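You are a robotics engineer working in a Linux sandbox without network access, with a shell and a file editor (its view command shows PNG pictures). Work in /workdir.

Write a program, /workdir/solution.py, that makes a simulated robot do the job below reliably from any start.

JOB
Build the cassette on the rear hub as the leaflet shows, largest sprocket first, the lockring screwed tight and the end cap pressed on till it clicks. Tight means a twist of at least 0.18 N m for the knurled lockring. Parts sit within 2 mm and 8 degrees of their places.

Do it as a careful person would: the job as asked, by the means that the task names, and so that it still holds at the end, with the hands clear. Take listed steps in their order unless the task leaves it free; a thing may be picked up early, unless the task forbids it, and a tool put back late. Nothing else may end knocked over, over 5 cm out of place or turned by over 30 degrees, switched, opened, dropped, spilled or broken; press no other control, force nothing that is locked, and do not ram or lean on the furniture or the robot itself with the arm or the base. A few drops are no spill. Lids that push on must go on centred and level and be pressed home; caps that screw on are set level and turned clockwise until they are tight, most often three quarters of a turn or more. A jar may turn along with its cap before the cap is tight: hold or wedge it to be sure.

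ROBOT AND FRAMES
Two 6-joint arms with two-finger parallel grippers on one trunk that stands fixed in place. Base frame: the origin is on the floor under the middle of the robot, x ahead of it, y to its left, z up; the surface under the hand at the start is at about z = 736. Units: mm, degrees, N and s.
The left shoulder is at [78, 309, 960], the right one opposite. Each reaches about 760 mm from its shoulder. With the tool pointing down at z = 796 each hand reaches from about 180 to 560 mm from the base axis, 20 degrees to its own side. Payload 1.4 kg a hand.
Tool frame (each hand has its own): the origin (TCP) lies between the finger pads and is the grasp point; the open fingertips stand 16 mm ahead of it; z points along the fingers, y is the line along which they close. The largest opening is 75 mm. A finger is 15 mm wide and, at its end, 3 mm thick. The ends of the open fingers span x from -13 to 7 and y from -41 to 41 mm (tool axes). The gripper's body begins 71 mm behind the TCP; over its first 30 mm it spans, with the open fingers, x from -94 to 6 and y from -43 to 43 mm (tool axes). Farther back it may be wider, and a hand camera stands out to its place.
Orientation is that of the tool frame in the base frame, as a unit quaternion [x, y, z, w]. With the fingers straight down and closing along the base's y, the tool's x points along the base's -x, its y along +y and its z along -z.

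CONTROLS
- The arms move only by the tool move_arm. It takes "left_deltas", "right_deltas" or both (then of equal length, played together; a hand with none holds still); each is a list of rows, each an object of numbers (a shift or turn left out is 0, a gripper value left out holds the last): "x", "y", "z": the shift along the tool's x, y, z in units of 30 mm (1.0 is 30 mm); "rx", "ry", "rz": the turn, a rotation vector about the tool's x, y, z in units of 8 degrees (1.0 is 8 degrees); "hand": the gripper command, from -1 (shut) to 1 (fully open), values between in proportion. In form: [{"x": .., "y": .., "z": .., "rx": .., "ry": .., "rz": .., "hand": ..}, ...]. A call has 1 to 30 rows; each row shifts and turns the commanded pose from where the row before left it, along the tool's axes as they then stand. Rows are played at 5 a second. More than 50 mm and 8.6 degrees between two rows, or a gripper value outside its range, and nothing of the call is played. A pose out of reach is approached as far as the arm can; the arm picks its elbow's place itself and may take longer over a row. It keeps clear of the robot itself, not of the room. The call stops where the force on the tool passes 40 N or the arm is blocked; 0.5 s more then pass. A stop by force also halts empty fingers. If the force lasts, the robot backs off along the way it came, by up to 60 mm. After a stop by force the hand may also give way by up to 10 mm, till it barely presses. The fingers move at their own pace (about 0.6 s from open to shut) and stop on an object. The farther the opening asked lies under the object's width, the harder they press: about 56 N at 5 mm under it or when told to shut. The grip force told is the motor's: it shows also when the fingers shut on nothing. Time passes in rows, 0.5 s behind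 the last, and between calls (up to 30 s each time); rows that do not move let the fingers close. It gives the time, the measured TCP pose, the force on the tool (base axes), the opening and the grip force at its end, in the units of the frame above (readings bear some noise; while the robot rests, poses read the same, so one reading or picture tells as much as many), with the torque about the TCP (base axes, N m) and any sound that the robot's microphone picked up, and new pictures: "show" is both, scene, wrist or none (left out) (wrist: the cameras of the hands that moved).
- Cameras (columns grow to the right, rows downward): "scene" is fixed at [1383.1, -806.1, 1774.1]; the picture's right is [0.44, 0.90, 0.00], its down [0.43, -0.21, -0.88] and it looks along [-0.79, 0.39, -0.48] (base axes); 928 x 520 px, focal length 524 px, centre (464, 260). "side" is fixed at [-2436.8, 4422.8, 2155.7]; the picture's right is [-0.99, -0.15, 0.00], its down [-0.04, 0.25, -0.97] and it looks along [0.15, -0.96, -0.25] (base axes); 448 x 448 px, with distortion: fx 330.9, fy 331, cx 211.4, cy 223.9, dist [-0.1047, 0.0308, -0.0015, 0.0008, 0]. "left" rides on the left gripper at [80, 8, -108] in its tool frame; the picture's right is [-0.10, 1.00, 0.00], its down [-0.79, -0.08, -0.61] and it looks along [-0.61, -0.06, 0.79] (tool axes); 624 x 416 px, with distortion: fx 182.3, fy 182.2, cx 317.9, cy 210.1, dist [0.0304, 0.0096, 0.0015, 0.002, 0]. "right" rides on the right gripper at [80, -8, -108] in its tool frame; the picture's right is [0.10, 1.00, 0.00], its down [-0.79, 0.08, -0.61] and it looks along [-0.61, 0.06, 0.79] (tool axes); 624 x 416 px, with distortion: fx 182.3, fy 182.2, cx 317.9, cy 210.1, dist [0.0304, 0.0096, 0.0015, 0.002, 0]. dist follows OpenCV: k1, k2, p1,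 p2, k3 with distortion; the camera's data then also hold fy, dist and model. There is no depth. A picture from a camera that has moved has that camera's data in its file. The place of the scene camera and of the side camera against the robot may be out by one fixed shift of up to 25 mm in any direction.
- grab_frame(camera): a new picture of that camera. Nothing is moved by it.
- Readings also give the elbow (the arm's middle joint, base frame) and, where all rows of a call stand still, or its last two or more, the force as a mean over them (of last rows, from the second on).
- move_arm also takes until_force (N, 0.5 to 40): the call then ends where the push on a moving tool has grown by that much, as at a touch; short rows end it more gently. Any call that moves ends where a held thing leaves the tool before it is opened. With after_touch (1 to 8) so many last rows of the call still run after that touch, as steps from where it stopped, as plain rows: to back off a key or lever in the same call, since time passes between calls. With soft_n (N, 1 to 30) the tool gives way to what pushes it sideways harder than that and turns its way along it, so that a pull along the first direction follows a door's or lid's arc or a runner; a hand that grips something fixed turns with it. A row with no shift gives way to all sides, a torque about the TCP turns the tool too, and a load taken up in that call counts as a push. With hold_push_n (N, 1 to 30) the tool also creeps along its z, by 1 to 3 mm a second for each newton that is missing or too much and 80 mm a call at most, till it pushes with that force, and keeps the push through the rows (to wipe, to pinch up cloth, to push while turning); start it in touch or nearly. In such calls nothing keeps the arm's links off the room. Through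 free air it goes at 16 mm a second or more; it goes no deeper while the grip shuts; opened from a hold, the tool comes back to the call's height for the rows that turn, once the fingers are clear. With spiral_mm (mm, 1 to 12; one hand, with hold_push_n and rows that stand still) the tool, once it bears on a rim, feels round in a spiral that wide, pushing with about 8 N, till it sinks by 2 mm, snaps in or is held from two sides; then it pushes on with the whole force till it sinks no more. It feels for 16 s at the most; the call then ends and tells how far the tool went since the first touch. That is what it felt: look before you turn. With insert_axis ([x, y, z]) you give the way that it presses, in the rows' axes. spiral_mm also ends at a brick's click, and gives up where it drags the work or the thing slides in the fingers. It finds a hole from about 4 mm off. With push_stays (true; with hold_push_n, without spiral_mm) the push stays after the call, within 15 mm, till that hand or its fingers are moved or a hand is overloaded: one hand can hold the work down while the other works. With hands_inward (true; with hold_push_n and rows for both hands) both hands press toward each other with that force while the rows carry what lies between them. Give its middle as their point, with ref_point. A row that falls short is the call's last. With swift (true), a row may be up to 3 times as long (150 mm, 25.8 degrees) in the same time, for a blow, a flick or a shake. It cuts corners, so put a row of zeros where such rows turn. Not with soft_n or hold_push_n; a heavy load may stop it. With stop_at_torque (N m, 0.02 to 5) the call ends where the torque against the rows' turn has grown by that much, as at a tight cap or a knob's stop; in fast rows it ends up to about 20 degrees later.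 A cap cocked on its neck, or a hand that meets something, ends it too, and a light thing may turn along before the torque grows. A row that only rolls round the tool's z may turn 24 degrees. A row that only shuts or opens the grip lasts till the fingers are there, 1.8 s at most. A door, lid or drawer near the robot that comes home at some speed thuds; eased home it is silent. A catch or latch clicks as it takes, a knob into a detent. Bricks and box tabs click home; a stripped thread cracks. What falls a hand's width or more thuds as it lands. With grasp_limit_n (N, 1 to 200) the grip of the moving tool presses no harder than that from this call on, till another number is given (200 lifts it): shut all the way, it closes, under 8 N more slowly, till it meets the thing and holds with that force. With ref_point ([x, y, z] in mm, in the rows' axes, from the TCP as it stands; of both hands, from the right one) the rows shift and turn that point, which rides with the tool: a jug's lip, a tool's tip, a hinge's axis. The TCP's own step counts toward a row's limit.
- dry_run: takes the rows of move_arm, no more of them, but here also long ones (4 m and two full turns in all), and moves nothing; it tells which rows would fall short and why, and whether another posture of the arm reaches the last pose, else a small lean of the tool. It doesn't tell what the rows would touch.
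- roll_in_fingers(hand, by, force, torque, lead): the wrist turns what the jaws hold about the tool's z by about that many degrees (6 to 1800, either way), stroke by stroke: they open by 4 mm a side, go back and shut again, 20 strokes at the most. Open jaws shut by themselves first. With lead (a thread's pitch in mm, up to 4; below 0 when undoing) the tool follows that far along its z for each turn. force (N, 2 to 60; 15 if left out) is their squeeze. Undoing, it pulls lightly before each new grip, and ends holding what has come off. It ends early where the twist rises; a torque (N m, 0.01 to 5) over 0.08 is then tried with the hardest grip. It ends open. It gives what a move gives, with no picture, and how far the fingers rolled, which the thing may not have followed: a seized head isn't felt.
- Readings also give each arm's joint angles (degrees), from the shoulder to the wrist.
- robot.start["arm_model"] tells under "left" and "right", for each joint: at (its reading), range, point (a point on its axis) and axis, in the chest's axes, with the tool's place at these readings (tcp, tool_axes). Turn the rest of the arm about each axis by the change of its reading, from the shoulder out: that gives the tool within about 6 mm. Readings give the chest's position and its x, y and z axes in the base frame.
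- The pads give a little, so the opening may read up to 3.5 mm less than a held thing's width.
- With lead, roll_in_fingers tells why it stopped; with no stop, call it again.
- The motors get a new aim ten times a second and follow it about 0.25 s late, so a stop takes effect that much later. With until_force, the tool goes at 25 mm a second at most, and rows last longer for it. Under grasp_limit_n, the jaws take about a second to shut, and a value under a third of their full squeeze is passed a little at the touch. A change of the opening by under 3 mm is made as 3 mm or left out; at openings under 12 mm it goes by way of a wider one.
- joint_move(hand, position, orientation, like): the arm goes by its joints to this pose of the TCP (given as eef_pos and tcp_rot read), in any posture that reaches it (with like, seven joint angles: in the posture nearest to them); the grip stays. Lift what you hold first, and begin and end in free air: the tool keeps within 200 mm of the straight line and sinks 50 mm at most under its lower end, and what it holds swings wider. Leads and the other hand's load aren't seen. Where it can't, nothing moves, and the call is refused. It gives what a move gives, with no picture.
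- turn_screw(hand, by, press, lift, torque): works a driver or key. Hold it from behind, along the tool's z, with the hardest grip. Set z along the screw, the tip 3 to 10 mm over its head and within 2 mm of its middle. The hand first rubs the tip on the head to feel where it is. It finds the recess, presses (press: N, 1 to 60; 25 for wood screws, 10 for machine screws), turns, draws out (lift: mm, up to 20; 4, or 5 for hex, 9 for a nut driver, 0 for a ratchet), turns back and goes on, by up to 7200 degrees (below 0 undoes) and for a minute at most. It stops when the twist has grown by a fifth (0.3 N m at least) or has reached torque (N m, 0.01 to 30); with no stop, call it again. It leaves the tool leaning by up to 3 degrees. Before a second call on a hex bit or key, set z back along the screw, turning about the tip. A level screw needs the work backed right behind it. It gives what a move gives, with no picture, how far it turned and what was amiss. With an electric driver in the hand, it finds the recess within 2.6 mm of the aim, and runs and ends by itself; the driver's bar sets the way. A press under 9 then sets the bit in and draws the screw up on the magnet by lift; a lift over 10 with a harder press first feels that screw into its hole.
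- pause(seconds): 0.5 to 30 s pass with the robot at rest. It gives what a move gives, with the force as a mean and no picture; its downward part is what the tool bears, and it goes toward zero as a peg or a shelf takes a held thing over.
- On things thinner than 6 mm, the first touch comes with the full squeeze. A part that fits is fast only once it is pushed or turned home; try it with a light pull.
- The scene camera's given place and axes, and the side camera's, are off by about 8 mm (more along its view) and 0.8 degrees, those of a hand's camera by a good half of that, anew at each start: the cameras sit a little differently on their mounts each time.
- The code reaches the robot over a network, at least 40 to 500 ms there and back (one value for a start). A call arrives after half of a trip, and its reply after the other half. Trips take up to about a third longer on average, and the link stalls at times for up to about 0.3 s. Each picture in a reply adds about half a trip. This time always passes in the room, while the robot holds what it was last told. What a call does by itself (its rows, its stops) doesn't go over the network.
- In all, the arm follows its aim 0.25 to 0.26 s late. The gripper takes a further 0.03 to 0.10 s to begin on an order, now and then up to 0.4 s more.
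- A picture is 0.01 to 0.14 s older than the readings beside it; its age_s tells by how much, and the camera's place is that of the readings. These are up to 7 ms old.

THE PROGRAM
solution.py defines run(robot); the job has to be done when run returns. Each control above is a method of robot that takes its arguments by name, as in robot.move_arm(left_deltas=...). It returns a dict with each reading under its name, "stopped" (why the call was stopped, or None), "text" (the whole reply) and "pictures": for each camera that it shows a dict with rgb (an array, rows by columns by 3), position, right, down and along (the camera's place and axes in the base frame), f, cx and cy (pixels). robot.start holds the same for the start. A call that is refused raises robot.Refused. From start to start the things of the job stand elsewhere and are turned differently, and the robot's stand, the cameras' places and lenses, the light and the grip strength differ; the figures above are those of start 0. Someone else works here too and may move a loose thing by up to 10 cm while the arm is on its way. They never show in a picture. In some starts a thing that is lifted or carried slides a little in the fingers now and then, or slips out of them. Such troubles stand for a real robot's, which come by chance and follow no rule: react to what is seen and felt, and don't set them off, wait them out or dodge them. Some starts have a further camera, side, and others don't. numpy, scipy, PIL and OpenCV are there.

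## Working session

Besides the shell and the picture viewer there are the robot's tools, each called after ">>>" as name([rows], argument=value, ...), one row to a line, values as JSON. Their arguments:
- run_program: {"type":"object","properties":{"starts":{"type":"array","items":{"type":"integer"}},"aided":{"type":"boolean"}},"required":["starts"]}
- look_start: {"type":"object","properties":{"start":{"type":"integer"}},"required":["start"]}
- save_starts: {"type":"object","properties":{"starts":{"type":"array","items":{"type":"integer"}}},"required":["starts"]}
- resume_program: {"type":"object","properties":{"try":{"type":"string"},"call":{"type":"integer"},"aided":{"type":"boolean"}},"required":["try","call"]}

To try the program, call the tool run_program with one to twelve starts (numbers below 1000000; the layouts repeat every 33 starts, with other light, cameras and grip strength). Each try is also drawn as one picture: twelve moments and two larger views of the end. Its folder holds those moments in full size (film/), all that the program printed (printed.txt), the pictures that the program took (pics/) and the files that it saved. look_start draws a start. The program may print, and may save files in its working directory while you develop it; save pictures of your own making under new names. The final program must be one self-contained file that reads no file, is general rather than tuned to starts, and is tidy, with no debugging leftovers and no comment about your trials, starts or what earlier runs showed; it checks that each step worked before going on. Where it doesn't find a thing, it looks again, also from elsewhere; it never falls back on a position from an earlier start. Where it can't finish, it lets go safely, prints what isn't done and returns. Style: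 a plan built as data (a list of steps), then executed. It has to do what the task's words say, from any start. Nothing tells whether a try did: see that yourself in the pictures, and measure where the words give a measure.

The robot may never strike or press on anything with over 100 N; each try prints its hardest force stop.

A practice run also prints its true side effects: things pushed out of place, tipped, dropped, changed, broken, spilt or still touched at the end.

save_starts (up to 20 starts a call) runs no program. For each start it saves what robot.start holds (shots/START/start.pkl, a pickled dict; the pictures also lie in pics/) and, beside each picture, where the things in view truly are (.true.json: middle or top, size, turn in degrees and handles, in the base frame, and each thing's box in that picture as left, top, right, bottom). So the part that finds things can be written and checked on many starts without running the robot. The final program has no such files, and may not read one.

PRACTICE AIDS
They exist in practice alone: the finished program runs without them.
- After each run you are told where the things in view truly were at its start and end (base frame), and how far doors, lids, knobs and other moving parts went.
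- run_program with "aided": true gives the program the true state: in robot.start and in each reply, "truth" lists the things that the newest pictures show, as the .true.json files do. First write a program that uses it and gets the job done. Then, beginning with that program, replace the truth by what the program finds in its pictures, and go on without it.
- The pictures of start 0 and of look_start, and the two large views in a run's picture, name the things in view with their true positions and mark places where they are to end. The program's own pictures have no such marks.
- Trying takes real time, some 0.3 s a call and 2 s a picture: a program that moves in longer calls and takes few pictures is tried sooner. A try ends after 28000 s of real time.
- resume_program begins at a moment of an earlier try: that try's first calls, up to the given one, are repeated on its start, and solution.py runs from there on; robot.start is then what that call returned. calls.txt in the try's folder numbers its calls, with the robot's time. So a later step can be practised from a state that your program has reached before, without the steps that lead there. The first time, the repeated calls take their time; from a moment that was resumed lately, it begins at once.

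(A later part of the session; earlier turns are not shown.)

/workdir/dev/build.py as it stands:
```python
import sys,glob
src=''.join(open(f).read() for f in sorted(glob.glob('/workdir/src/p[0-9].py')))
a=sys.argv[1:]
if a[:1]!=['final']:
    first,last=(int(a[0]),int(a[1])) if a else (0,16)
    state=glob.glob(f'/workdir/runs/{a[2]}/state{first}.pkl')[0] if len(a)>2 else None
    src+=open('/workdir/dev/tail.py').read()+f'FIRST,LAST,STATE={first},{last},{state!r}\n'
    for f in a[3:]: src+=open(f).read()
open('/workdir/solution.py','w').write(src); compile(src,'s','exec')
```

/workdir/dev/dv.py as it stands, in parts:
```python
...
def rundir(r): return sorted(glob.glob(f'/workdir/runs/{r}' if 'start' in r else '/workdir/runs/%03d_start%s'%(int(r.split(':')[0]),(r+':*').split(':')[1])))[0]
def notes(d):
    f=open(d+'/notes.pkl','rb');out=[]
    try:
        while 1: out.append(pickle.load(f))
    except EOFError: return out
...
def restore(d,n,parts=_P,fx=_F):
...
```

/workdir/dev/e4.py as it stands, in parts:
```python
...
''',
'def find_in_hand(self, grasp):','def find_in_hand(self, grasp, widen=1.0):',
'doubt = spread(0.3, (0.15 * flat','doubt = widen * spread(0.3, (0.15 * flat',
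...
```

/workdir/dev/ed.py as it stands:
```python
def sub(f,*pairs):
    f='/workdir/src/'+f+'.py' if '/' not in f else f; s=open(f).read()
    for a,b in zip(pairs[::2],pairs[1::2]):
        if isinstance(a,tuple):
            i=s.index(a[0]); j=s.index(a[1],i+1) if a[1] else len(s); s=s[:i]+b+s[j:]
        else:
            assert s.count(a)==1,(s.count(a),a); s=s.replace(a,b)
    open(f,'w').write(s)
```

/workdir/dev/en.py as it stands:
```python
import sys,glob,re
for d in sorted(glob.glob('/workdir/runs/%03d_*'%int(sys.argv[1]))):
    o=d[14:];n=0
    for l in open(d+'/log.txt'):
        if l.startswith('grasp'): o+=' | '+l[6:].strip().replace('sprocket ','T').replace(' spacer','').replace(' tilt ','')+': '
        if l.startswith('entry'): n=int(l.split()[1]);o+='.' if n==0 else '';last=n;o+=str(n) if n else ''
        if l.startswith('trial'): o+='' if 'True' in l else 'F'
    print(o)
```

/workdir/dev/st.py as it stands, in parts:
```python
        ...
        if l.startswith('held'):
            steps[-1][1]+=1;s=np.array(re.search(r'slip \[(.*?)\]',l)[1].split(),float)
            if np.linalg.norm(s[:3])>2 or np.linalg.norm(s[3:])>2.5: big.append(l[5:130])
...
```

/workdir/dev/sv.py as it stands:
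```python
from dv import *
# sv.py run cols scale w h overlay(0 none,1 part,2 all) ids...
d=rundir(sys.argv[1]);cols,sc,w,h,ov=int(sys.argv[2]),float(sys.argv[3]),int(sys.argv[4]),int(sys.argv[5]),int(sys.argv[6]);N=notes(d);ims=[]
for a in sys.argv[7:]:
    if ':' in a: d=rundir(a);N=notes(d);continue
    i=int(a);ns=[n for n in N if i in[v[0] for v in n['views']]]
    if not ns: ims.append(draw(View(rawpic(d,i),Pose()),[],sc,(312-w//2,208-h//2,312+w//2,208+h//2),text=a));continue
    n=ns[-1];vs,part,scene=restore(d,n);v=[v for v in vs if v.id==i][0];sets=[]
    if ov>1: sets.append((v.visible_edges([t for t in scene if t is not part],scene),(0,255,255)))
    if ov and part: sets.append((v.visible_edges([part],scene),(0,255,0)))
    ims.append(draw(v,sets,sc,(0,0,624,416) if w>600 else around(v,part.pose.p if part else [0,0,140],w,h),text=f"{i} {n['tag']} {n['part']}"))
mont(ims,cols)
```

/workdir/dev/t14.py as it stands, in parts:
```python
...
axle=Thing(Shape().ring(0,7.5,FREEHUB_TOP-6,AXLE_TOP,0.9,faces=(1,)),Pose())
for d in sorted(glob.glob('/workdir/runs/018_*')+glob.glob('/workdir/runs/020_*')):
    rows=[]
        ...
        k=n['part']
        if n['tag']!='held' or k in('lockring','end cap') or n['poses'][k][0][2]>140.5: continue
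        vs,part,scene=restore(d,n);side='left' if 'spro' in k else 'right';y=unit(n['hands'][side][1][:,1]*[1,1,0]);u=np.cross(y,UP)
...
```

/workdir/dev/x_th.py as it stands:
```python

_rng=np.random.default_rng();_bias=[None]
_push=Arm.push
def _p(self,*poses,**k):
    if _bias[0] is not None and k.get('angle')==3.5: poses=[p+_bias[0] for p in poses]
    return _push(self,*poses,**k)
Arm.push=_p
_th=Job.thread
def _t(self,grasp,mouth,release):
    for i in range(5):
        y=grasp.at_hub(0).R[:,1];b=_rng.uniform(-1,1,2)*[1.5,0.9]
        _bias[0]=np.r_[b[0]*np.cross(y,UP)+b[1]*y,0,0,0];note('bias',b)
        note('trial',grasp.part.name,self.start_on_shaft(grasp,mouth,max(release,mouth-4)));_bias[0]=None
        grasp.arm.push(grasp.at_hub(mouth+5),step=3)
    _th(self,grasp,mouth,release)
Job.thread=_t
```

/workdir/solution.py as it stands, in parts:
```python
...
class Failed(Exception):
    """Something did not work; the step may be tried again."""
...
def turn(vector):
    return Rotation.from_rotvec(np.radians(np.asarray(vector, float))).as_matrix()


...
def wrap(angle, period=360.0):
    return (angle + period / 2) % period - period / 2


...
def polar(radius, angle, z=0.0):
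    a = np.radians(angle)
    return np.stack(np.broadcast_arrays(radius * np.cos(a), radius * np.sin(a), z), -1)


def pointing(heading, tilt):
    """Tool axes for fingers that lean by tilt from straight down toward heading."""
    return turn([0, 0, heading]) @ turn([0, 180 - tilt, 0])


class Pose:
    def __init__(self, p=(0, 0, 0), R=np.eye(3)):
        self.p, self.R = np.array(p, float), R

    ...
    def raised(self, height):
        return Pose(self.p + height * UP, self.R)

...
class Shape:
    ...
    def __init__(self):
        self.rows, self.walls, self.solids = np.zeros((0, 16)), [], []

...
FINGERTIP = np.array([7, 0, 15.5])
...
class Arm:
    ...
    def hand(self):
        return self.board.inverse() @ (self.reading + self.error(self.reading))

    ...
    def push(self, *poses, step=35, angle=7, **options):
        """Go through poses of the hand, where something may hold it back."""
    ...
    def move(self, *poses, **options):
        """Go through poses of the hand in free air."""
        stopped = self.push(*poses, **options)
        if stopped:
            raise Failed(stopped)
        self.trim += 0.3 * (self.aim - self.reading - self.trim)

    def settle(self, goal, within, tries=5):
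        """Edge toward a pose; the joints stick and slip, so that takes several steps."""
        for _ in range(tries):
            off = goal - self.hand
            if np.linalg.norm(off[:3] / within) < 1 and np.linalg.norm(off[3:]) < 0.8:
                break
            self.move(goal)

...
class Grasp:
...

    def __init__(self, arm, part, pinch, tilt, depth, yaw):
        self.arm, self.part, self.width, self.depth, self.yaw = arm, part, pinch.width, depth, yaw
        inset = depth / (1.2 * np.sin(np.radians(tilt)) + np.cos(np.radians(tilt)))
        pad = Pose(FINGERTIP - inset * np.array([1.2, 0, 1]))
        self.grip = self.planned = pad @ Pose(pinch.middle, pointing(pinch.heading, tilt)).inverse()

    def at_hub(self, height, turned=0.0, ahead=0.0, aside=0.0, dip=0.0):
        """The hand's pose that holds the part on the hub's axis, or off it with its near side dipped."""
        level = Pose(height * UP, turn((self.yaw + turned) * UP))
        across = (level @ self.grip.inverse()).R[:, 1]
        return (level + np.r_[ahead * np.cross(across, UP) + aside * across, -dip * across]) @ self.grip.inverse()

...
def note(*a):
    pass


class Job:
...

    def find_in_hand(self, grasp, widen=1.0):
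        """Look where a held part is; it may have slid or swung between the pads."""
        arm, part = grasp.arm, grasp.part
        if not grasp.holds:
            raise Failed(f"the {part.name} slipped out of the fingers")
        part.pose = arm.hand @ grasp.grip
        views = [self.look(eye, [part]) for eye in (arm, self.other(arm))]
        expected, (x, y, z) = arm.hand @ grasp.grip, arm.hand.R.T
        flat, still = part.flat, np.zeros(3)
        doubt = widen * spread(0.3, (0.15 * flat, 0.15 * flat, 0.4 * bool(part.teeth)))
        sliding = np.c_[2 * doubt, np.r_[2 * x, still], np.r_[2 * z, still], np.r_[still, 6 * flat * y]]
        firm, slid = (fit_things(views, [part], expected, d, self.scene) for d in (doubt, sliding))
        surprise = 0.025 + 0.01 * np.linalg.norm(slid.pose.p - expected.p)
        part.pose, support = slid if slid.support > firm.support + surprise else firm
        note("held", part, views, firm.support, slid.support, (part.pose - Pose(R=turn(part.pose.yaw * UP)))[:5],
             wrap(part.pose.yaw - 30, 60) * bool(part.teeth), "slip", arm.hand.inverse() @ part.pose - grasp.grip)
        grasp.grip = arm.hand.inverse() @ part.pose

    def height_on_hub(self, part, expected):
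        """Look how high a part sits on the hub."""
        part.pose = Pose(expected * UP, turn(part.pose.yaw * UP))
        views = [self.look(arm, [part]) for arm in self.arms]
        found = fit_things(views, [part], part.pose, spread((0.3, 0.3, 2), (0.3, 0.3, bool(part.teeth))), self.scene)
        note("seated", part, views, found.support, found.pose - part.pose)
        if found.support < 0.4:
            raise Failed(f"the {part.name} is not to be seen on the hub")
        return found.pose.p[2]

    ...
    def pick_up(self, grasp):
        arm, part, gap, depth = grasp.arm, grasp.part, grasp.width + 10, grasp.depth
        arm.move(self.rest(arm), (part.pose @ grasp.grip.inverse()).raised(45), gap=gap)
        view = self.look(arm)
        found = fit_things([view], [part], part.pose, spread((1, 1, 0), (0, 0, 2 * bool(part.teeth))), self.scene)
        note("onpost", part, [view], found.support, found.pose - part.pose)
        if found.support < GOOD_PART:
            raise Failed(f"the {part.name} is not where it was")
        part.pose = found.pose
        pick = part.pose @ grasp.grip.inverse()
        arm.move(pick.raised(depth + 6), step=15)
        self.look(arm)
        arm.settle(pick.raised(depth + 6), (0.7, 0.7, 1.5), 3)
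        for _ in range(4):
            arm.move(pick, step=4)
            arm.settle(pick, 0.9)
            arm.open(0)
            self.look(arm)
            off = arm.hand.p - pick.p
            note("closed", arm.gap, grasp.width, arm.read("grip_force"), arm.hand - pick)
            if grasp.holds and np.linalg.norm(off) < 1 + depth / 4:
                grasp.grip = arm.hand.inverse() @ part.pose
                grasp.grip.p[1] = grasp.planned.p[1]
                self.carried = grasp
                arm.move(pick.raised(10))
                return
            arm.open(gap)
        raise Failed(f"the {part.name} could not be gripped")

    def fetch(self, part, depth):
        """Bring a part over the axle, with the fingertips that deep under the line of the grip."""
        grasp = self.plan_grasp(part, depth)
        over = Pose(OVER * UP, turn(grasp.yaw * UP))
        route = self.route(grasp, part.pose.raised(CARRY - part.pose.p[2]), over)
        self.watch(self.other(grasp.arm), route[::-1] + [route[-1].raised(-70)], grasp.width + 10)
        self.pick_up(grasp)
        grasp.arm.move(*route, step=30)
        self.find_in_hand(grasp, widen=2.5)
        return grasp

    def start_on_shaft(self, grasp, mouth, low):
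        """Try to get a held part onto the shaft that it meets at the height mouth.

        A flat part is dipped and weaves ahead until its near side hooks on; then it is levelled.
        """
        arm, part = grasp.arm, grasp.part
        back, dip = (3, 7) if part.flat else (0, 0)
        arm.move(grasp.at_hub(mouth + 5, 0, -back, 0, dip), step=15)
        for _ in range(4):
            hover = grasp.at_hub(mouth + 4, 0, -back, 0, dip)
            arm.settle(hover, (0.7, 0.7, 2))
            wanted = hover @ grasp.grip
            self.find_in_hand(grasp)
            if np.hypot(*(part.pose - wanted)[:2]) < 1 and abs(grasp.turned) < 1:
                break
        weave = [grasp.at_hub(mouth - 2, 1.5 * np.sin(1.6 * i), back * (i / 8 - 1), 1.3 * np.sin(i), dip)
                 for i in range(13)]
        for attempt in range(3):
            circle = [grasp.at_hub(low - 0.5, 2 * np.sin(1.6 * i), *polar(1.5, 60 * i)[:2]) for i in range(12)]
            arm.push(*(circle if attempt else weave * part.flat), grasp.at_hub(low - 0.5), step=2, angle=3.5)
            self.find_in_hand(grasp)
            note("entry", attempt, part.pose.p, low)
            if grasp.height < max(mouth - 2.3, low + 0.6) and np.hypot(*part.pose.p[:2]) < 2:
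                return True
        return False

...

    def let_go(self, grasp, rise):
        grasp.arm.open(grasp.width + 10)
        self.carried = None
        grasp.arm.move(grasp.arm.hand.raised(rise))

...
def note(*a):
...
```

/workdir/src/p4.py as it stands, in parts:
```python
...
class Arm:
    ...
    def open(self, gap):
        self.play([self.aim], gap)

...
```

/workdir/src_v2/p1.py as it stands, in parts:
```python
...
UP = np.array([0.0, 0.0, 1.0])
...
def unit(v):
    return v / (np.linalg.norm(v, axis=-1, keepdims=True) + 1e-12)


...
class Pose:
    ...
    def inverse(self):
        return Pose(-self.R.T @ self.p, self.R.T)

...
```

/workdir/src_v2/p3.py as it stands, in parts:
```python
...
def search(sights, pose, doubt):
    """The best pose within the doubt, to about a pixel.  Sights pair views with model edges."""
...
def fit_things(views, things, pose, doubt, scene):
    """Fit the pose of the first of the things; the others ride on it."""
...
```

View /workdir/v/a.png

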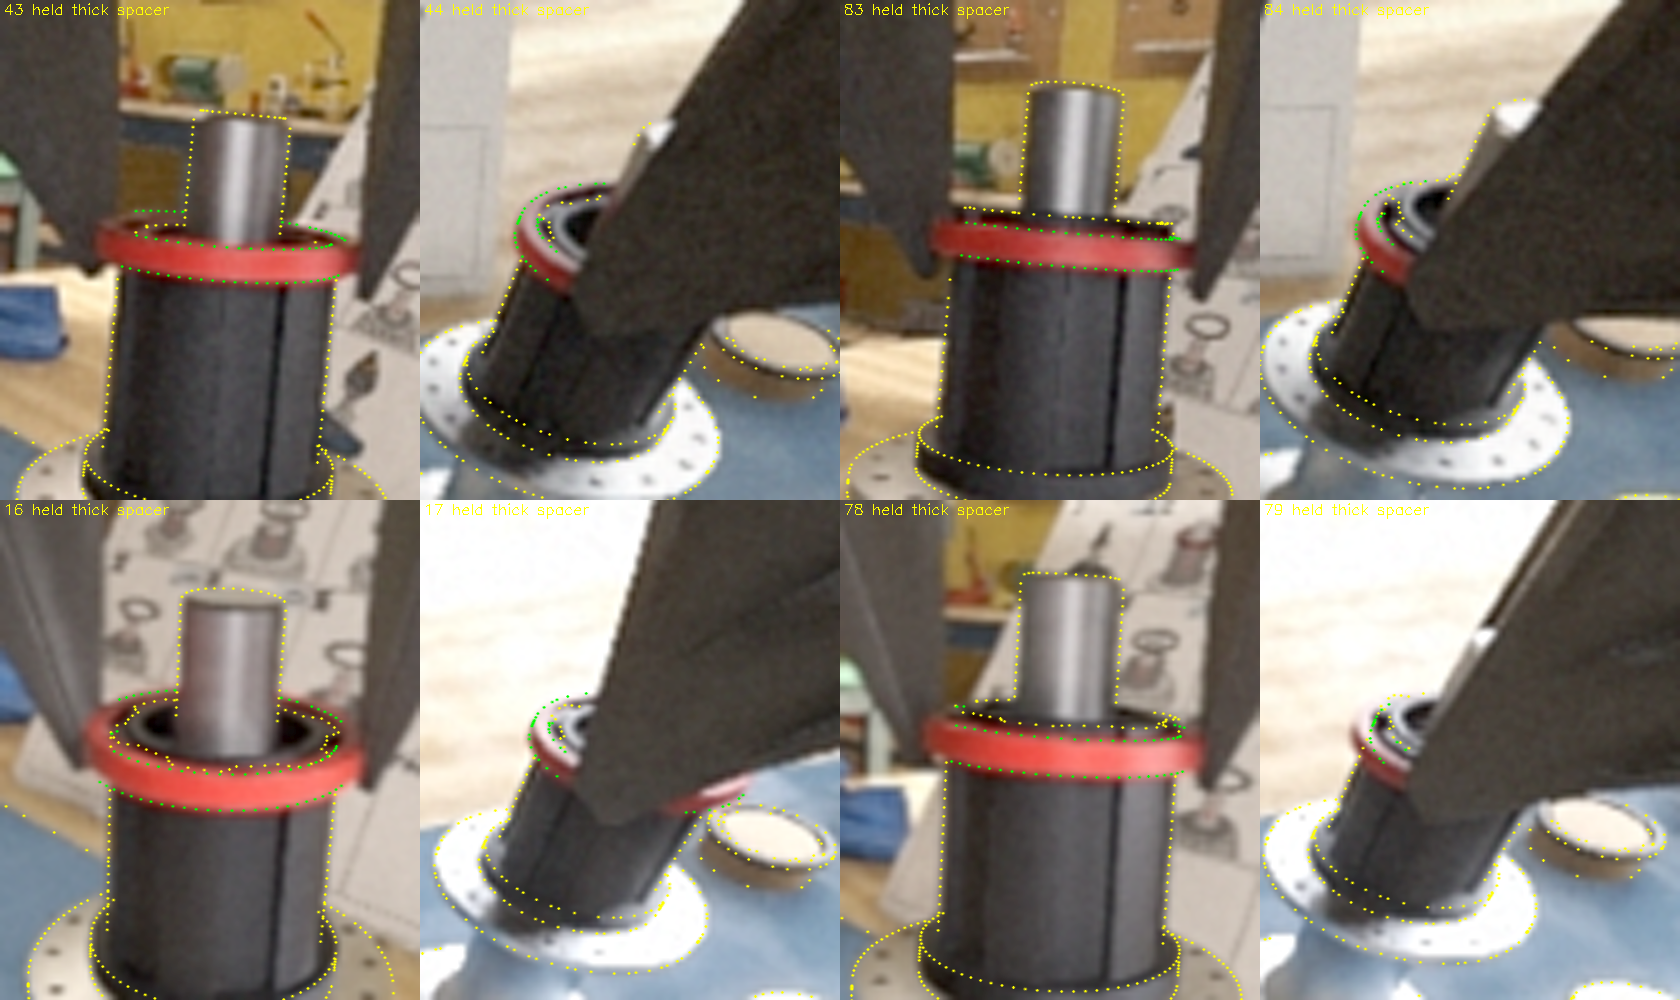

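```bash
cd /workdir/dev && export OMP_NUM_THREADS=1 && cat > t15.py <<'E'
from dv import *
import re
ALL=[]
for d in sorted(glob.glob('/workdir/runs/018_*')+glob.glob('/workdir/runs/020_*')):
    rows=[];g0={};big={}
    for n in notes(d):
        k=n['part']
        if n['tag']!='held' or k in('lockring','end cap'): continue
        side='left' if 'spro' in k else 'right';H=Pose(*n['hands'][side][:2]);P=Pose(*n['poses'][k]);s=np.array(re.search(r'slip \[(.*?)\]',n['text'])[1].split(),float)
        if k not in g0: g0[k]=(H.inverse()@P)+-s
        if abs(s[4])>1.5: big[k]=1
        if P.p[2]>140.5 or k in big: continue
        y=unit(H.R[:,1]*[1,1,0]);u=np.cross(y,UP);Q=H@g0[k]
        vs,part,scene=restore(d,n)
        F=[fit_things(vs,[part],Q,np.c_[np.r_[a*u,0,0,0],np.r_[b*y,0,0,0],np.r_[a*UP,0,0,0]],scene).pose.p for a,b in((.15,.1),(.3,.15),(.6,.15))]
        rows.append([side=='left']+[p@v for p in [P.p,Q.p]+F for v in(u,y)])
    A=np.array(rows).reshape(-1,11);o=d[14:].replace('_start',':');ALL+=rows
    for m in(0,1):
        B=A[A[:,0]==m][:,1:]
        if len(B): o+=' | n%d est %s prior %s sd %s fit %s'%(len(B),B[:,:2].mean(0).round(1),B[:,2:4].mean(0).round(1),B[:,2:4].std(0).round(1),B[:,6:8].mean(0).round(1))
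    print(o)
A=np.array(ALL)
for m in(0,1): B=A[A[:,0]==m][:,1:];print('rms',np.sqrt((B**2).mean(0)),'max',abs(B).max(0))
E
python t15.py
```

```text
018:18 | n5 est [-0.6  0.3] prior [-0.3 -0.2] sd [0.2 0.1] fit [-0.6  0. ] | n6 est [-0.2  0. ] prior [ 0.  -0.1] sd [0.6 0.2] fit [-0.2  0. ]
018:23 | n5 est [-0.  -0.1] prior [-0.7 -0.2] sd [0.3 0.1] fit [-0.1 -0.2] | n5 est [ 0.2 -0. ] prior [-0.3 -0. ] sd [0.3 0.2] fit [ 0.1 -0. ]
018:25 | n7 est [-0.2 -0.5] prior [ 0.1 -0.1] sd [0.5 0.2] fit [-0.2 -0.3] | n5 est [ 0.  -0.1] prior [ 0.3 -0.1] sd [0.1 0.2] fit [ 0.  -0.1]
018:26 | n4 est [ 0.2 -0.1] prior [-0.3 -0.1] sd [0.5 0.1] fit [ 0.1 -0. ] | n3 est [0.1 0.1] prior [-0.2  0.1] sd [0.5 0.3] fit [0.1 0.1]
018:39 | n2 est [-0.1  0.6] prior [-0.3  0.3] sd [0. 0.] fit [-0.   0.5] | n1 est [0.2 0.2] prior [0.1 0.2] sd [0. 0.] fit [0.2 0.1]
018:42 | n5 est [-0.3  0.8] prior [-0.2 -0.2] sd [0.2 0.1] fit [-0.3 -0. ] | n5 est [-0.1 -0. ] prior [ 0.2 -0.1] sd [0.4 0.2] fit [-0.1  0. ]
018:46 | n3 est [-0.4 -0.7] prior [0.2 0.2] sd [0.6 0.2] fit [-0.4 -0.1] | n4 est [-0.1 -0.1] prior [-0.8 -0. ] sd [1.1 0.2] fit [-0.2 -0. ]
018:48
018:57 | n4 est [-0.5  0.2] prior [ 0.1 -0.2] sd [0.4 0.1] fit [-0.4  0.1] | n5 est [ 0.  -0.1] prior [ 0.1 -0.1] sd [0.6 0.2] fit [ 0.1 -0.1]
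018:61 | n5 est [0.3 0.1] prior [0.  0.2] sd [0.3 0.2] fit [0.3 0.1] | n5 est [-0.1  0.1] prior [-0.2  0.1] sd [0.9 0.1] fit [-0.   0.1]
018:63 | n6 est [-0.2 -0.3] prior [-0.4  0. ] sd [0.5 0.2] fit [-0.3 -0.2] | n5 est [-0.1 -0.1] prior [-0.2 -0.1] sd [0.3 0.2] fit [-0.2 -0. ]
018:7 | n5 est [ 0.4 -0.1] prior [-0.2 -0. ] sd [0.5 0.2] fit [0.3 0.1] | n5 est [ 0.2 -0. ] prior [ 0. -0.] sd [0.8 0. ] fit [0.1 0. ]
020:23 | n12 est [ 0.3 -0.1] prior [-0.1 -0.1] sd [0.2 0.1] fit [ 0.3 -0.1]
020:39 | n1 est [-0.1  0.4] prior [-0.  -0.1] sd [0. 0.] fit [-0.1  0.2] | n6 est [0.3 0. ] prior [-0.4  0. ] sd [0.1 0.1] fit [0.2 0.1]
020:48 | n1 est [-0.2  0.7] prior [-0.   0.3] sd [0. 0.] fit [-0.   0.5] | n5 est [0.1 0. ] prior [0.2 0.1] sd [0.2 0.1] fit [0.1 0.1]
020:57 | n1 est [-0.7  1.1] prior [0.  0.1] sd [0. 0.] fit [-0.6  0.6]
rms [0.41 0.53 0.5  0.21 0.36 0.23 0.38 0.29 0.44 0.32] max [0.86 1.14 1.14 0.39 0.68 0.61 0.84 0.72 1.33 0.78]
rms [0.24 0.18 0.58 0.18 0.36 0.17 0.24 0.17 0.24 0.17] max [0.53 0.62 2.47 0.39 1.82 0.36 0.56 0.4  0.55 0.42]
```

```bash
cd /workdir/dev && export OMP_NUM_THREADS=1 && python - <<'E'
from ed import sub
sub('p5',
('    def __init__(self, arm, part, pinch','    def arc'),'''    def __init__(self, arm, part, pinch, tilt, depth, yaw):
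        self.arm, self.part, self.width, self.depth, self.yaw = arm, part, pinch.width, depth, yaw
        inset = depth / (1.2 * np.sin(np.radians(tilt)) + np.cos(np.radians(tilt)))
        pad = Pose(FINGERTIP - inset * np.array([1.2, 0, 1]))
        self.grip = self.taken = pad @ Pose(pinch.middle, pointing(pinch.heading, tilt)).inverse()

    def at_hub(self, height, turned=0.0):
        """The hand's pose that holds the part level on the hub's axis."""
        return Pose(height * UP, turn((self.yaw + turned) * UP)) @ self.grip.inverse()

''',
('        expected, (x, y, z) = arm.hand @ grasp.grip','    def height_on_hub'),'''        expected, (x, y, z) = arm.hand @ grasp.taken, arm.hand.R.T
        firm = np.c_[np.r_[0.4 * x, 0, 0, 0], np.r_[0.4 * z, 0, 0, 0], np.r_[0, 0, 0, bool(part.teeth) * UP]]
        swung = np.c_[firm, 6 * part.flat * np.r_[np.cross(UP, np.radians(y)) * part.height / 2, y]]
        fits = [fit_things(views, [part], expected, doubt, self.scene) for doubt in (firm, swung, swung * [9, 9, 2, 1])]
        surprises = (0, 0.02, 0.04 + 0.006 * np.linalg.norm(fits[2].pose.p - expected.p))
        best = np.argmax([found.support - surprise for found, surprise in zip(fits, surprises)])
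        part.pose = fits[best].pose
        note("held", part, views, [f.support for f in fits], best, (part.pose - Pose(R=turn(part.pose.yaw * UP)))[:5],
             wrap(part.pose.yaw - 30, 60) * bool(part.teeth), "slip", arm.hand.inverse() @ part.pose - grasp.taken)
        grasp.grip = arm.hand.inverse() @ part.pose
        if best:
            grasp.taken = grasp.grip

''',
'def find_in_hand(self, grasp, widen=1.0)','def find_in_hand(self, grasp)',
'self.find_in_hand(grasp, widen=2.5)','self.find_in_hand(grasp)',
'''                grasp.grip.p[1] = grasp.planned.p[1]
                self.carried = grasp
''','''                grasp.grip.p[1] = grasp.taken.p[1]
                self.carried, grasp.taken = grasp, grasp.grip
''',
('    def start_on_shaft','    def let_go'),'''    def start_on_shaft(self, grasp, mouth, low, offset):
        """Try to get a held part onto the shaft that it meets at the height mouth.

        The offset varies what is seen least well: a sprocket's turn, or a ring's distance.
        """
        arm, part = grasp.arm, grasp.part
        arm.move(grasp.at_hub(mouth + 4), step=15)
        for _ in range(4):
            arm.settle(grasp.at_hub(mouth + 3), (0.5, 0.5, 2))
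            self.find_in_hand(grasp)
            if np.hypot(*part.pose.p[:2]) < 0.8 and abs(grasp.turned) < 1:
                break
        nudge = offset * (np.r_[0, 0, 0, 3 * UP] if part.teeth else np.r_[np.cross(arm.hand.R[:, 1], UP), 0, 0, 0])
        target = (low - 0.5) * UP + nudge[:3]
        circle = [np.r_[polar(1, a), 0, 0, 2 * np.sin(np.radians(1.5 * a))] for a in range(0, 720, 60)]
        for wiggle in ([], [], circle):
            middle = grasp.at_hub(low - 1) + nudge
            arm.push(*[middle + twist for twist in wiggle], middle, step=1.5)
            self.find_in_hand(grasp)
            note("entry", len(wiggle) // 6 or int(nudge[2] != 0), part.pose.p, low)
            if grasp.height < max(mouth - 2.3, low + 0.6) and np.hypot(*part.pose.p[:2]) < 2 + abs(offset):
                return True
            nudge[:3] += (target - part.pose.p) * [0.7, 0.7, 0.3]
        return False

    def thread(self, grasp, mouth, release):
        """Put a held part on the shaft, and bring it down to the height release."""
        low = max(release, mouth - 4)
        if not any(self.start_on_shaft(grasp, mouth, low, offset) for offset in (0, 0, -1, 1, -2, 2)):
            raise Failed(f"the {grasp.part.name} does not go on")
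        if release < low:
            grasp.arm.push(grasp.arm.hand.raised(release - grasp.height), step=4, until_force=15)

''')
sub('/workdir/dev/x_th.py',"k.get('angle')==3.5","k.get('step')==1.5","max(release,mouth-4))","max(release,mouth-4),0)","[1.5,0.9]","[1.2,0.6]")
E
python build.py 0 3 && cat x_th.py >> ../solution.py
```

```text
(no output)
```

>>> run_program(starts=[48,39,57], aided=true)

```text
start 48: the program ran to its end; ended at 317 s after 380 calls; force stops 0; side effects: none; picture: runs/021_start48/film.png
truly, at the start (base frame, mm): thick spacer middle [506.0, -68.0, 773.0], turned -84.0 degrees; seventeen tooth sprocket middle [557.0, 424.0, 772.0], turned -53.0 degrees; thin spacer middle [403.0, 1.0, 773.0], turned -84.0 degrees; sixteen tooth sprocket middle [366.0, 405.0, 772.0], turned -76.0 degrees; thin spacer middle [411.0, -78.0, 773.0], turned -84.0 degrees; fifteen tooth sprocket middle [471.0, 325.0, 772.0], turned -99.0 degrees; thin spacer middle [420.0, -158.0, 773.0], turned -84.0 degrees; fourteen tooth sprocket middle [385.0, 226.0, 772.0], turned -122.0 degrees; thin spacer middle [514.0, -148.0, 773.0], turned -84.0 degrees; thirteen tooth sprocket middle [576.0, 245.0, 772.0], turned -145.0 degrees; thin spacer middle [609.0, -138.0, 773.0], turned -84.0 degrees; twelve tooth sprocket middle [462.0, 415.0, 772.0], turned -168.0 degrees; thin spacer middle [600.0, -59.0, 773.0], turned -84.0 degrees; eleven tooth sprocket middle [376.0, 315.0, 772.0], turned 169.0 degrees; knurled lockring middle [498.0, 11.0, 773.0], turned 6.0 degrees; axle end cap middle [592.0, 21.0, 774.0], turned 6.0 degrees
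truly, at the end (base frame, mm): seventeen tooth sprocket middle [496.0, 127.0, 872.0], turned -84.0 degrees; thin spacer middle [496.0, 126.0, 875.0], turned -84.0 degrees; sixteen tooth sprocket middle [367.0, 405.0, 772.0], turned -76.0 degrees; thin spacer middle [411.0, -78.0, 773.0], turned -84.0 degrees; fifteen tooth sprocket middle [471.0, 325.0, 772.0], turned -99.0 degrees; thin spacer middle [420.0, -158.0, 773.0], turned -84.0 degrees; fourteen tooth sprocket middle [385.0, 226.0, 772.0], turned -122.0 degrees; thin spacer middle [514.0, -148.0, 773.0], turned -84.0 degrees; thirteen tooth sprocket middle [576.0, 245.0, 772.0], turned -145.0 degrees; thin spacer middle [609.0, -138.0, 773.0], turned -84.0 degrees; twelve tooth sprocket middle [462.0, 415.0, 772.0], turned -168.0 degrees; thin spacer middle [600.0, -59.0, 773.0], turned -84.0 degrees; eleven tooth sprocket middle [376.0, 315.0, 772.0], turned 169.0 degrees; knurled lockring middle [498.0, 11.0, 773.0], turned 6.0 degrees; axle end cap middle [592.0, 21.0, 774.0], turned 6.0 degrees; freehub stand middle [496.0, 127.0, 840.0], turned -84.0 degrees

start 39: the program ran to its end; ended at 306 s after 372 calls; force stops 0; side effects: none; picture: runs/021_start39/film.png
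truly, at the start (base frame, mm): thick spacer middle [382.0, -51.0, 758.0], turned -84.0 degrees; seventeen tooth sprocket middle [434.0, 442.0, 757.0], turned -53.0 degrees; thin spacer middle [279.0, 19.0, 758.0], turned -84.0 degrees; sixteen tooth sprocket middle [243.0, 422.0, 757.0], turned -76.0 degrees; thin spacer middle [288.0, -61.0, 758.0], turned -84.0 degrees; fifteen tooth sprocket middle [348.0, 343.0, 757.0], turned -99.0 degrees; thin spacer middle [296.0, -140.0, 758.0], turned -84.0 degrees; fourteen tooth sprocket middle [261.0, 243.0, 757.0], turned -122.0 degrees; thin spacer middle [390.0, -131.0, 758.0], turned -84.0 degrees; thirteen tooth sprocket middle [452.0, 263.0, 757.0], turned -145.0 degrees; thin spacer middle [485.0, -121.0, 758.0], turned -84.0 degrees; twelve tooth sprocket middle [338.0, 432.0, 757.0], turned -168.0 degrees; thin spacer middle [477.0, -41.0, 758.0], turned -84.0 degrees; eleven tooth sprocket middle [252.0, 333.0, 757.0], turned 169.0 degrees; knurled lockring middle [374.0, 29.0, 759.0], turned 6.0 degrees; axle end cap middle [468.0, 38.0, 759.0], turned 6.0 degrees
truly, at the end (base frame, mm): seventeen tooth sprocket middle [372.0, 144.0, 857.0], turned -84.0 degrees; thin spacer middle [372.0, 144.0, 860.0], turned -95.0 degrees; sixteen tooth sprocket middle [243.0, 422.0, 757.0], turned -76.0 degrees; thin spacer middle [288.0, -61.0, 758.0], turned -84.0 degrees; fifteen tooth sprocket middle [348.0, 343.0, 757.0], turned -99.0 degrees; thin spacer middle [296.0, -140.0, 758.0], turned -84.0 degrees; fourteen tooth sprocket middle [261.0, 243.0, 757.0], turned -122.0 degrees; thin spacer middle [390.0, -131.0, 758.0], turned -84.0 degrees; thirteen tooth sprocket middle [452.0, 263.0, 757.0], turned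 -145.0 degrees; thin spacer middle [485.0, -121.0, 758.0], turned -84.0 degrees; twelve tooth sprocket middle [338.0, 432.0, 757.0], turned -168.0 degrees; thin spacer middle [477.0, -41.0, 758.0], turned -84.0 degrees; eleven tooth sprocket middle [252.0, 333.0, 757.0], turned 169.0 degrees; knurled lockring middle [374.0, 29.0, 759.0], turned 6.0 degrees; axle end cap middle [468.0, 38.0, 759.0], turned 6.0 degrees; freehub stand middle [372.0, 144.0, 826.0], turned -84.0 degrees

start 57: the program ran to its end; ended at 643 s after 529 calls; force stops 0; side effects: none; picture: runs/021_start57/film.png
truly, at the start (base frame, mm): thick spacer middle [499.0, -177.0, 767.0], turned -95.0 degrees; seventeen tooth sprocket middle [641.0, 298.0, 766.0], turned -64.0 degrees; thin spacer middle [411.0, -89.0, 767.0], turned -95.0 degrees; sixteen tooth sprocket middle [449.0, 314.0, 766.0], turned -87.0 degrees; thin spacer middle [405.0, -169.0, 767.0], turned -95.0 degrees; fifteen tooth sprocket middle [538.0, 217.0, 766.0], turned -110.0 degrees; thin spacer middle [398.0, -249.0, 767.0], turned -95.0 degrees; fourteen tooth sprocket middle [435.0, 135.0, 766.0], turned -133.0 degrees; thin spacer middle [493.0, -256.0, 767.0], turned -95.0 degrees; thirteen tooth sprocket middle [626.0, 119.0, 766.0], turned -156.0 degrees; thin spacer middle [588.0, -264.0, 767.0], turned -95.0 degrees; twelve tooth sprocket middle [545.0, 306.0, 766.0], turned -179.0 degrees; thin spacer middle [594.0, -184.0, 767.0], turned -95.0 degrees; eleven tooth sprocket middle [442.0, 224.0, 766.0], turned 158.0 degrees; knurled lockring middle [506.0, -97.0, 768.0], turned -5.0 degrees; axle end cap middle [601.0, -105.0, 768.0], turned -5.0 degrees
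truly, at the end (base frame, mm): thick spacer middle [525.0, 17.0, 863.0], turned -76.0 degrees; seventeen tooth sprocket middle [525.0, 17.0, 866.0], turned -95.0 degrees; thin spacer middle [526.0, 17.0, 869.0], turned -95.0 degrees; sixteen tooth sprocket middle [450.0, 314.0, 766.0], turned -87.0 degrees; thin spacer middle [405.0, -169.0, 767.0], turned -95.0 degrees; fifteen tooth sprocket middle [538.0, 217.0, 766.0], turned -110.0 degrees; thin spacer middle [398.0, -248.0, 767.0], turned -95.0 degrees; fourteen tooth sprocket middle [435.0, 135.0, 766.0], turned -133.0 degrees; thin spacer middle [493.0, -256.0, 767.0], turned -95.0 degrees; thirteen tooth sprocket middle [626.0, 119.0, 766.0], turned -156.0 degrees; thin spacer middle [588.0, -264.0, 767.0], turned -95.0 degrees; twelve tooth sprocket middle [545.0, 306.0, 766.0], turned -179.0 degrees; thin spacer middle [594.0, -184.0, 767.0], turned -95.0 degrees; eleven tooth sprocket middle [442.0, 225.0, 766.0], turned 158.0 degrees; knurled lockring middle [506.0, -97.0, 768.0], turned -5.0 degrees; axle end cap middle [601.0, -105.0, 768.0], turned -5.0 degrees
```

```bash
cd /workdir/dev && python en.py 21; grep -h "^!!" ../runs/021*/log.txt
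```

```text
021_start39 | thick right30: ..12.1.12F.. | T17 left15: ....1.. | thin 1 right30: ..1....
021_start48 | thick right45: .1....12. | T17 left15: ....12..12 | thin 1 right45: .12F..1.1.12.12.1
021_start57 | thick right35: ....12F.12F.12.12.12.12.1 | T17 left30: .12F..... | thin 1 right35: .1....12F.12.12.12.12.12
```

```bash
cd /workdir/dev && export OMP_NUM_THREADS=1 && cat > hl.py <<'E'
from dv import *
import re
d=rundir(sys.argv[1]);name=sys.argv[2];N={n['views'][0][0]:n for n in notes(d) if n['tag']=='held'};on=False
for l in open(d+'/log.txt'):
    if l.startswith('grasp'): on=name in l;side=l.split()[-3]
    if not on: continue
    if l.startswith('   c') and 'seconds' not in l: c=l
    if l.startswith('held'):
        i=int(re.search(r'#(\d+)',l)[1]);n=N[i];H=Pose(*n['hands'][side][:2]);P=Pose(*n['poses'][n['part']]);y=unit(H.R[:,1]*[1,1,0]);u=np.cross(y,UP);G=H.inverse()@P
        print(i,c.split()[3],'Fz',re.search(r'F\[(.*?)\]',c)[1].split()[2],re.search(r'\) (\(.*?\) \d)',l)[1].replace('0.',''),'u%.1f y%.1f z%.1f'%(P.p@u,P.p@y,P.p[2]),'grip %.1f %.1f %.0f'%(G.p[0],G.p[2],G.lean))
    if l.startswith(('bias','!!')): print(l.strip())
E
python hl.py 21:57 "thin spacer 1" | tail -n +19 | head -60
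```

```text
172 1r Fz -0.8 (68,68,69) 0 u-0.3 y-0.3 z145.4 grip 2.8 11.3 35
174 6r Fz 1.7 (62,62,65) 0 u-1.1 y-0.3 z139.9 grip 3.1 11.1 35
bias [0.7 0.1]
176 1r Fz 0.9 (66,67,67) 0 u2.4 y-0.1 z146.5 grip 2.1 12.3 35
178 1r Fz -0.7 (68,68,69) 0 u-1.7 y-0.1 z144.7 grip 3.2 10.8 35
180 1r Fz -1.1 (68,68,69) 0 u1.7 y0.3 z147.5 grip 2.2 12.2 35
182 1r Fz -1.1 (67,67,69) 0 u-2.1 y0.4 z144.3 grip 3.4 10.6 35
184 6r Fz 1.6 (68,68,67) 0 u1.0 y0.4 z142.9 grip 2.5 11.8 35
186 3r Fz 6.3 (51,65,66) 1 u-0.3 y0.1 z142.1 grip 3.5 10.5 40
188 14r Fz 1.6 (48,72,69) 1 u4.1 y0.8 z142.2 grip 3.3 10.3 49
190 1r Fz 0.7 (69,70,70) 0 u-0.6 y0.5 z145.3 grip 3.5 10.2 49
192 5r Fz 3.2 (51,68,67) 1 u0.3 y0.1 z141.9 grip 3.6 9.4 55
194 2r Fz 1.0 (61,64,64) 1 u4.9 y0.9 z142.9 grip 3.4 9.4 59
196 15r Fz 1.6 (67,66,72) 0 u2.3 y-1.3 z143.9 grip 3.4 9.2 59
198 1r Fz -1.3 (66,68,62) 1 u0.9 y-0.6 z145.2 grip 3.5 9.5 59
200 1r Fz 0.2 (69,69,66) 0 u0.0 y-0.4 z146.0 grip 3.4 9.5 59
202 6r Fz 3.5 (66,66,67) 0 u0.4 y-0.3 z143.2 grip 3.3 9.5 59
204 2r Fz 4.4 (64,68,70) 1 u2.2 y0.2 z142.7 grip 3.6 9.7 62
206 14r Fz 2.2 (68,70,72) 1 u2.4 y0.9 z142.9 grip 3.3 9.3 64
208 3r Fz -0.4 (68,68,68) 0 u-0.7 y0.1 z145.1 grip 3.3 9.2 64
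210 6r Fz 1.3 (67,67,68) 0 u-0.7 y-0.4 z142.7 grip 3.5 8.7 64
212 2r Fz 3.3 (66,69,69) 1 u1.6 y-0.2 z142.9 grip 3.4 9.2 65
214 14r Fz 1.1 (65,65,65) 0 u0.6 y-0.3 z143.5 grip 3.5 9.1 65
216 1r Fz -0.9 (67,66,66) 0 u-0.2 y0.9 z145.0 grip 3.4 9.3 65
218 1r Fz -1.5 (70,68,69) 0 u-0.2 y-0.5 z145.1 grip 3.4 9.3 65
220 6r Fz 1.4 (69,67,67) 0 u1.4 y-0.5 z143.1 grip 3.4 9.3 65
222 2r Fz 3.4 (65,65,67) 0 u1.8 y-0.4 z143.2 grip 3.4 9.2 65
224 14r Fz 1.1 (63,60,71) 2 u5.8 y1.5 z142.2 grip 3.1 11.2 71
226 3r Fz -0.9 (69,70,71) 0 u-0.8 y0.7 z144.9 grip 2.9 11.1 71
228 1r Fz -0.7 (65,67,68) 1 u0.1 y-0.5 z146.4 grip 3.3 11.4 73
230 6r Fz 2.1 (65,65,66) 0 u-1.8 y-0.5 z140.9 grip 3.6 10.9 73
232 1r Fz 1.2 (66,66,69) 0 u-1.1 y-0.4 z141.0 grip 3.5 11.0 73
234 13r Fz 0.0 (67,68,68) 0 u-1.4 y0.1 z140.1 grip 3.6 10.9 73
```

```bash
cd /workdir/dev && export OMP_NUM_THREADS=1 && awk '/#174,#175/,/#188,#189/' ../runs/021_start57/log.txt | grep -v "^look left\|^entry" | sed 's/ M\[.*//; s/thin spacer 1//; s/slip.*//' | cut -c1-120; python sv.py 21:57 4 5 84 64 2 176 177 178 179 180 181 182 183 184 185 188 189
```

```text
held  (#174,#175) (0.62,0.62,0.65) 0 [-0.7 -0.9 139.9 0.1 0.2] 0.00 
trial  True
   c401 t489 r 4r  p[524.7 18.1 915.0] F[-4.3 -2.8 -1.7]
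bias [0.7 0.1]
   c402 t490 r 1r  p[525.0 18.3 914.8] F[-4.2 -3.0 -0.7]
   c403 t492 r 1r  p[524.5 17.8 914.0] F[-0.3 0.4 1.2]
   c404 t493 r 1r  p[523.7 17.1 911.8] F[1.1 0.9 1.4]
   c405 t494 r 1r  p[523.7 17.1 911.7] F[0.2 0.9 0.4]
   c406 t495 r 1r  p[524.9 18.4 912.9] F[-6.0 -4.1 -0.8]
   c407 t496 r 1r  p[524.9 18.3 913.0] F[-0.7 0.3 0.9]
look right #176 0.68 [0.6 -0.1 -0.0 -0.1 -0.0 -0.1]
held  (#176,#177) (0.66,0.67,0.67) 0 [2.0 1.5 146.5 -0.2 -0.2] 0.00 
   c410 t499 r 1r  p[523.5 16.8 909.0] F[5.1 4.1 0.2]
   c411 t500 r 1r  p[523.7 16.9 910.0] F[3.6 2.0 -1.3]
   c412 t501 r 1r  p[523.5 16.8 911.2] F[4.1 3.3 1.3]
   c413 t502 r 1r  p[523.5 16.6 911.2] F[4.8 2.5 0.1]
   c414 t504 r 1r  p[523.2 17.1 911.3] F[3.7 1.6 -0.7]
look right #178 0.69 [-0.2 -0.1 -0.7 -0.1 0.1 -0.0]
held  (#178,#179) (0.68,0.68,0.69) 0 [-1.3 -1.1 144.7 -0.3 -0.1] 0.00 
   c417 t506 r 1r  p[524.3 17.5 913.9] F[3.4 1.8 -0.1]
   c418 t507 r 1r  p[523.8 17.0 913.0] F[3.1 2.2 0.5]
   c419 t509 r 1r  p[523.7 17.0 913.0] F[2.8 2.3 0.8]
   c420 t510 r 1r  p[523.7 17.0 913.0] F[3.2 0.8 2.1]
   c421 t511 r 1r  p[524.9 18.0 913.7] F[-3.8 -3.5 -1.1]
look right #180 0.69 [-0.6 0.3 0.9 0.0 -0.2 0.1]
held  (#180,#181) (0.68,0.68,0.69) 0 [1.1 1.3 147.5 0.0 -0.3] 0.00 
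   c424 t514 r 1r  p[523.2 16.6 910.1] F[-0.9 -0.8 -0.2]
   c425 t515 r 1r  p[523.6 16.5 910.9] F[-0.5 0.2 -1.1]
look right #182 0.70 [-0.2 0.5 -1.0 -0.1 0.0 0.0]
held  (#182,#183) (0.67,0.67,0.69) 0 [-1.8 -1.0 144.3 -0.2 -0.0] 0.00 
   c428 t519 r 6r  p[524.8 17.7 908.4] F[-7.1 -5.1 1.6]
look right #184 0.69 [0.1 -0.3 1.5 0.1 -0.0 -0.0]
held  (#184,#185) (0.68,0.68,0.67) 0 [0.5 0.9 142.9 -0.1 -0.2] 0.00 
   c431 t522 r 3r  p[525.3 17.0 907.4] F[2.1 1.7 6.3]
look right #186 0.69 [-0.2 0.6 -0.2 -0.0 0.0 0.1]
held  (#186,#187) (0.51,0.65,0.66) 1 [-0.3 -0.1 142.1 -3.2 3.6] 0.00 
   c434 t527 r 14r  p[527.7 20.0 906.0] F[-4.0 -2.6 1.6]
look right #188 0.69 [0.1 -0.5 0.4 0.2 -0.1 0.1]
held  (#188,#189) (0.48,0.72,0.69) 1 [2.7 3.2 142.2 -4.6 5.9] 0.00 
```

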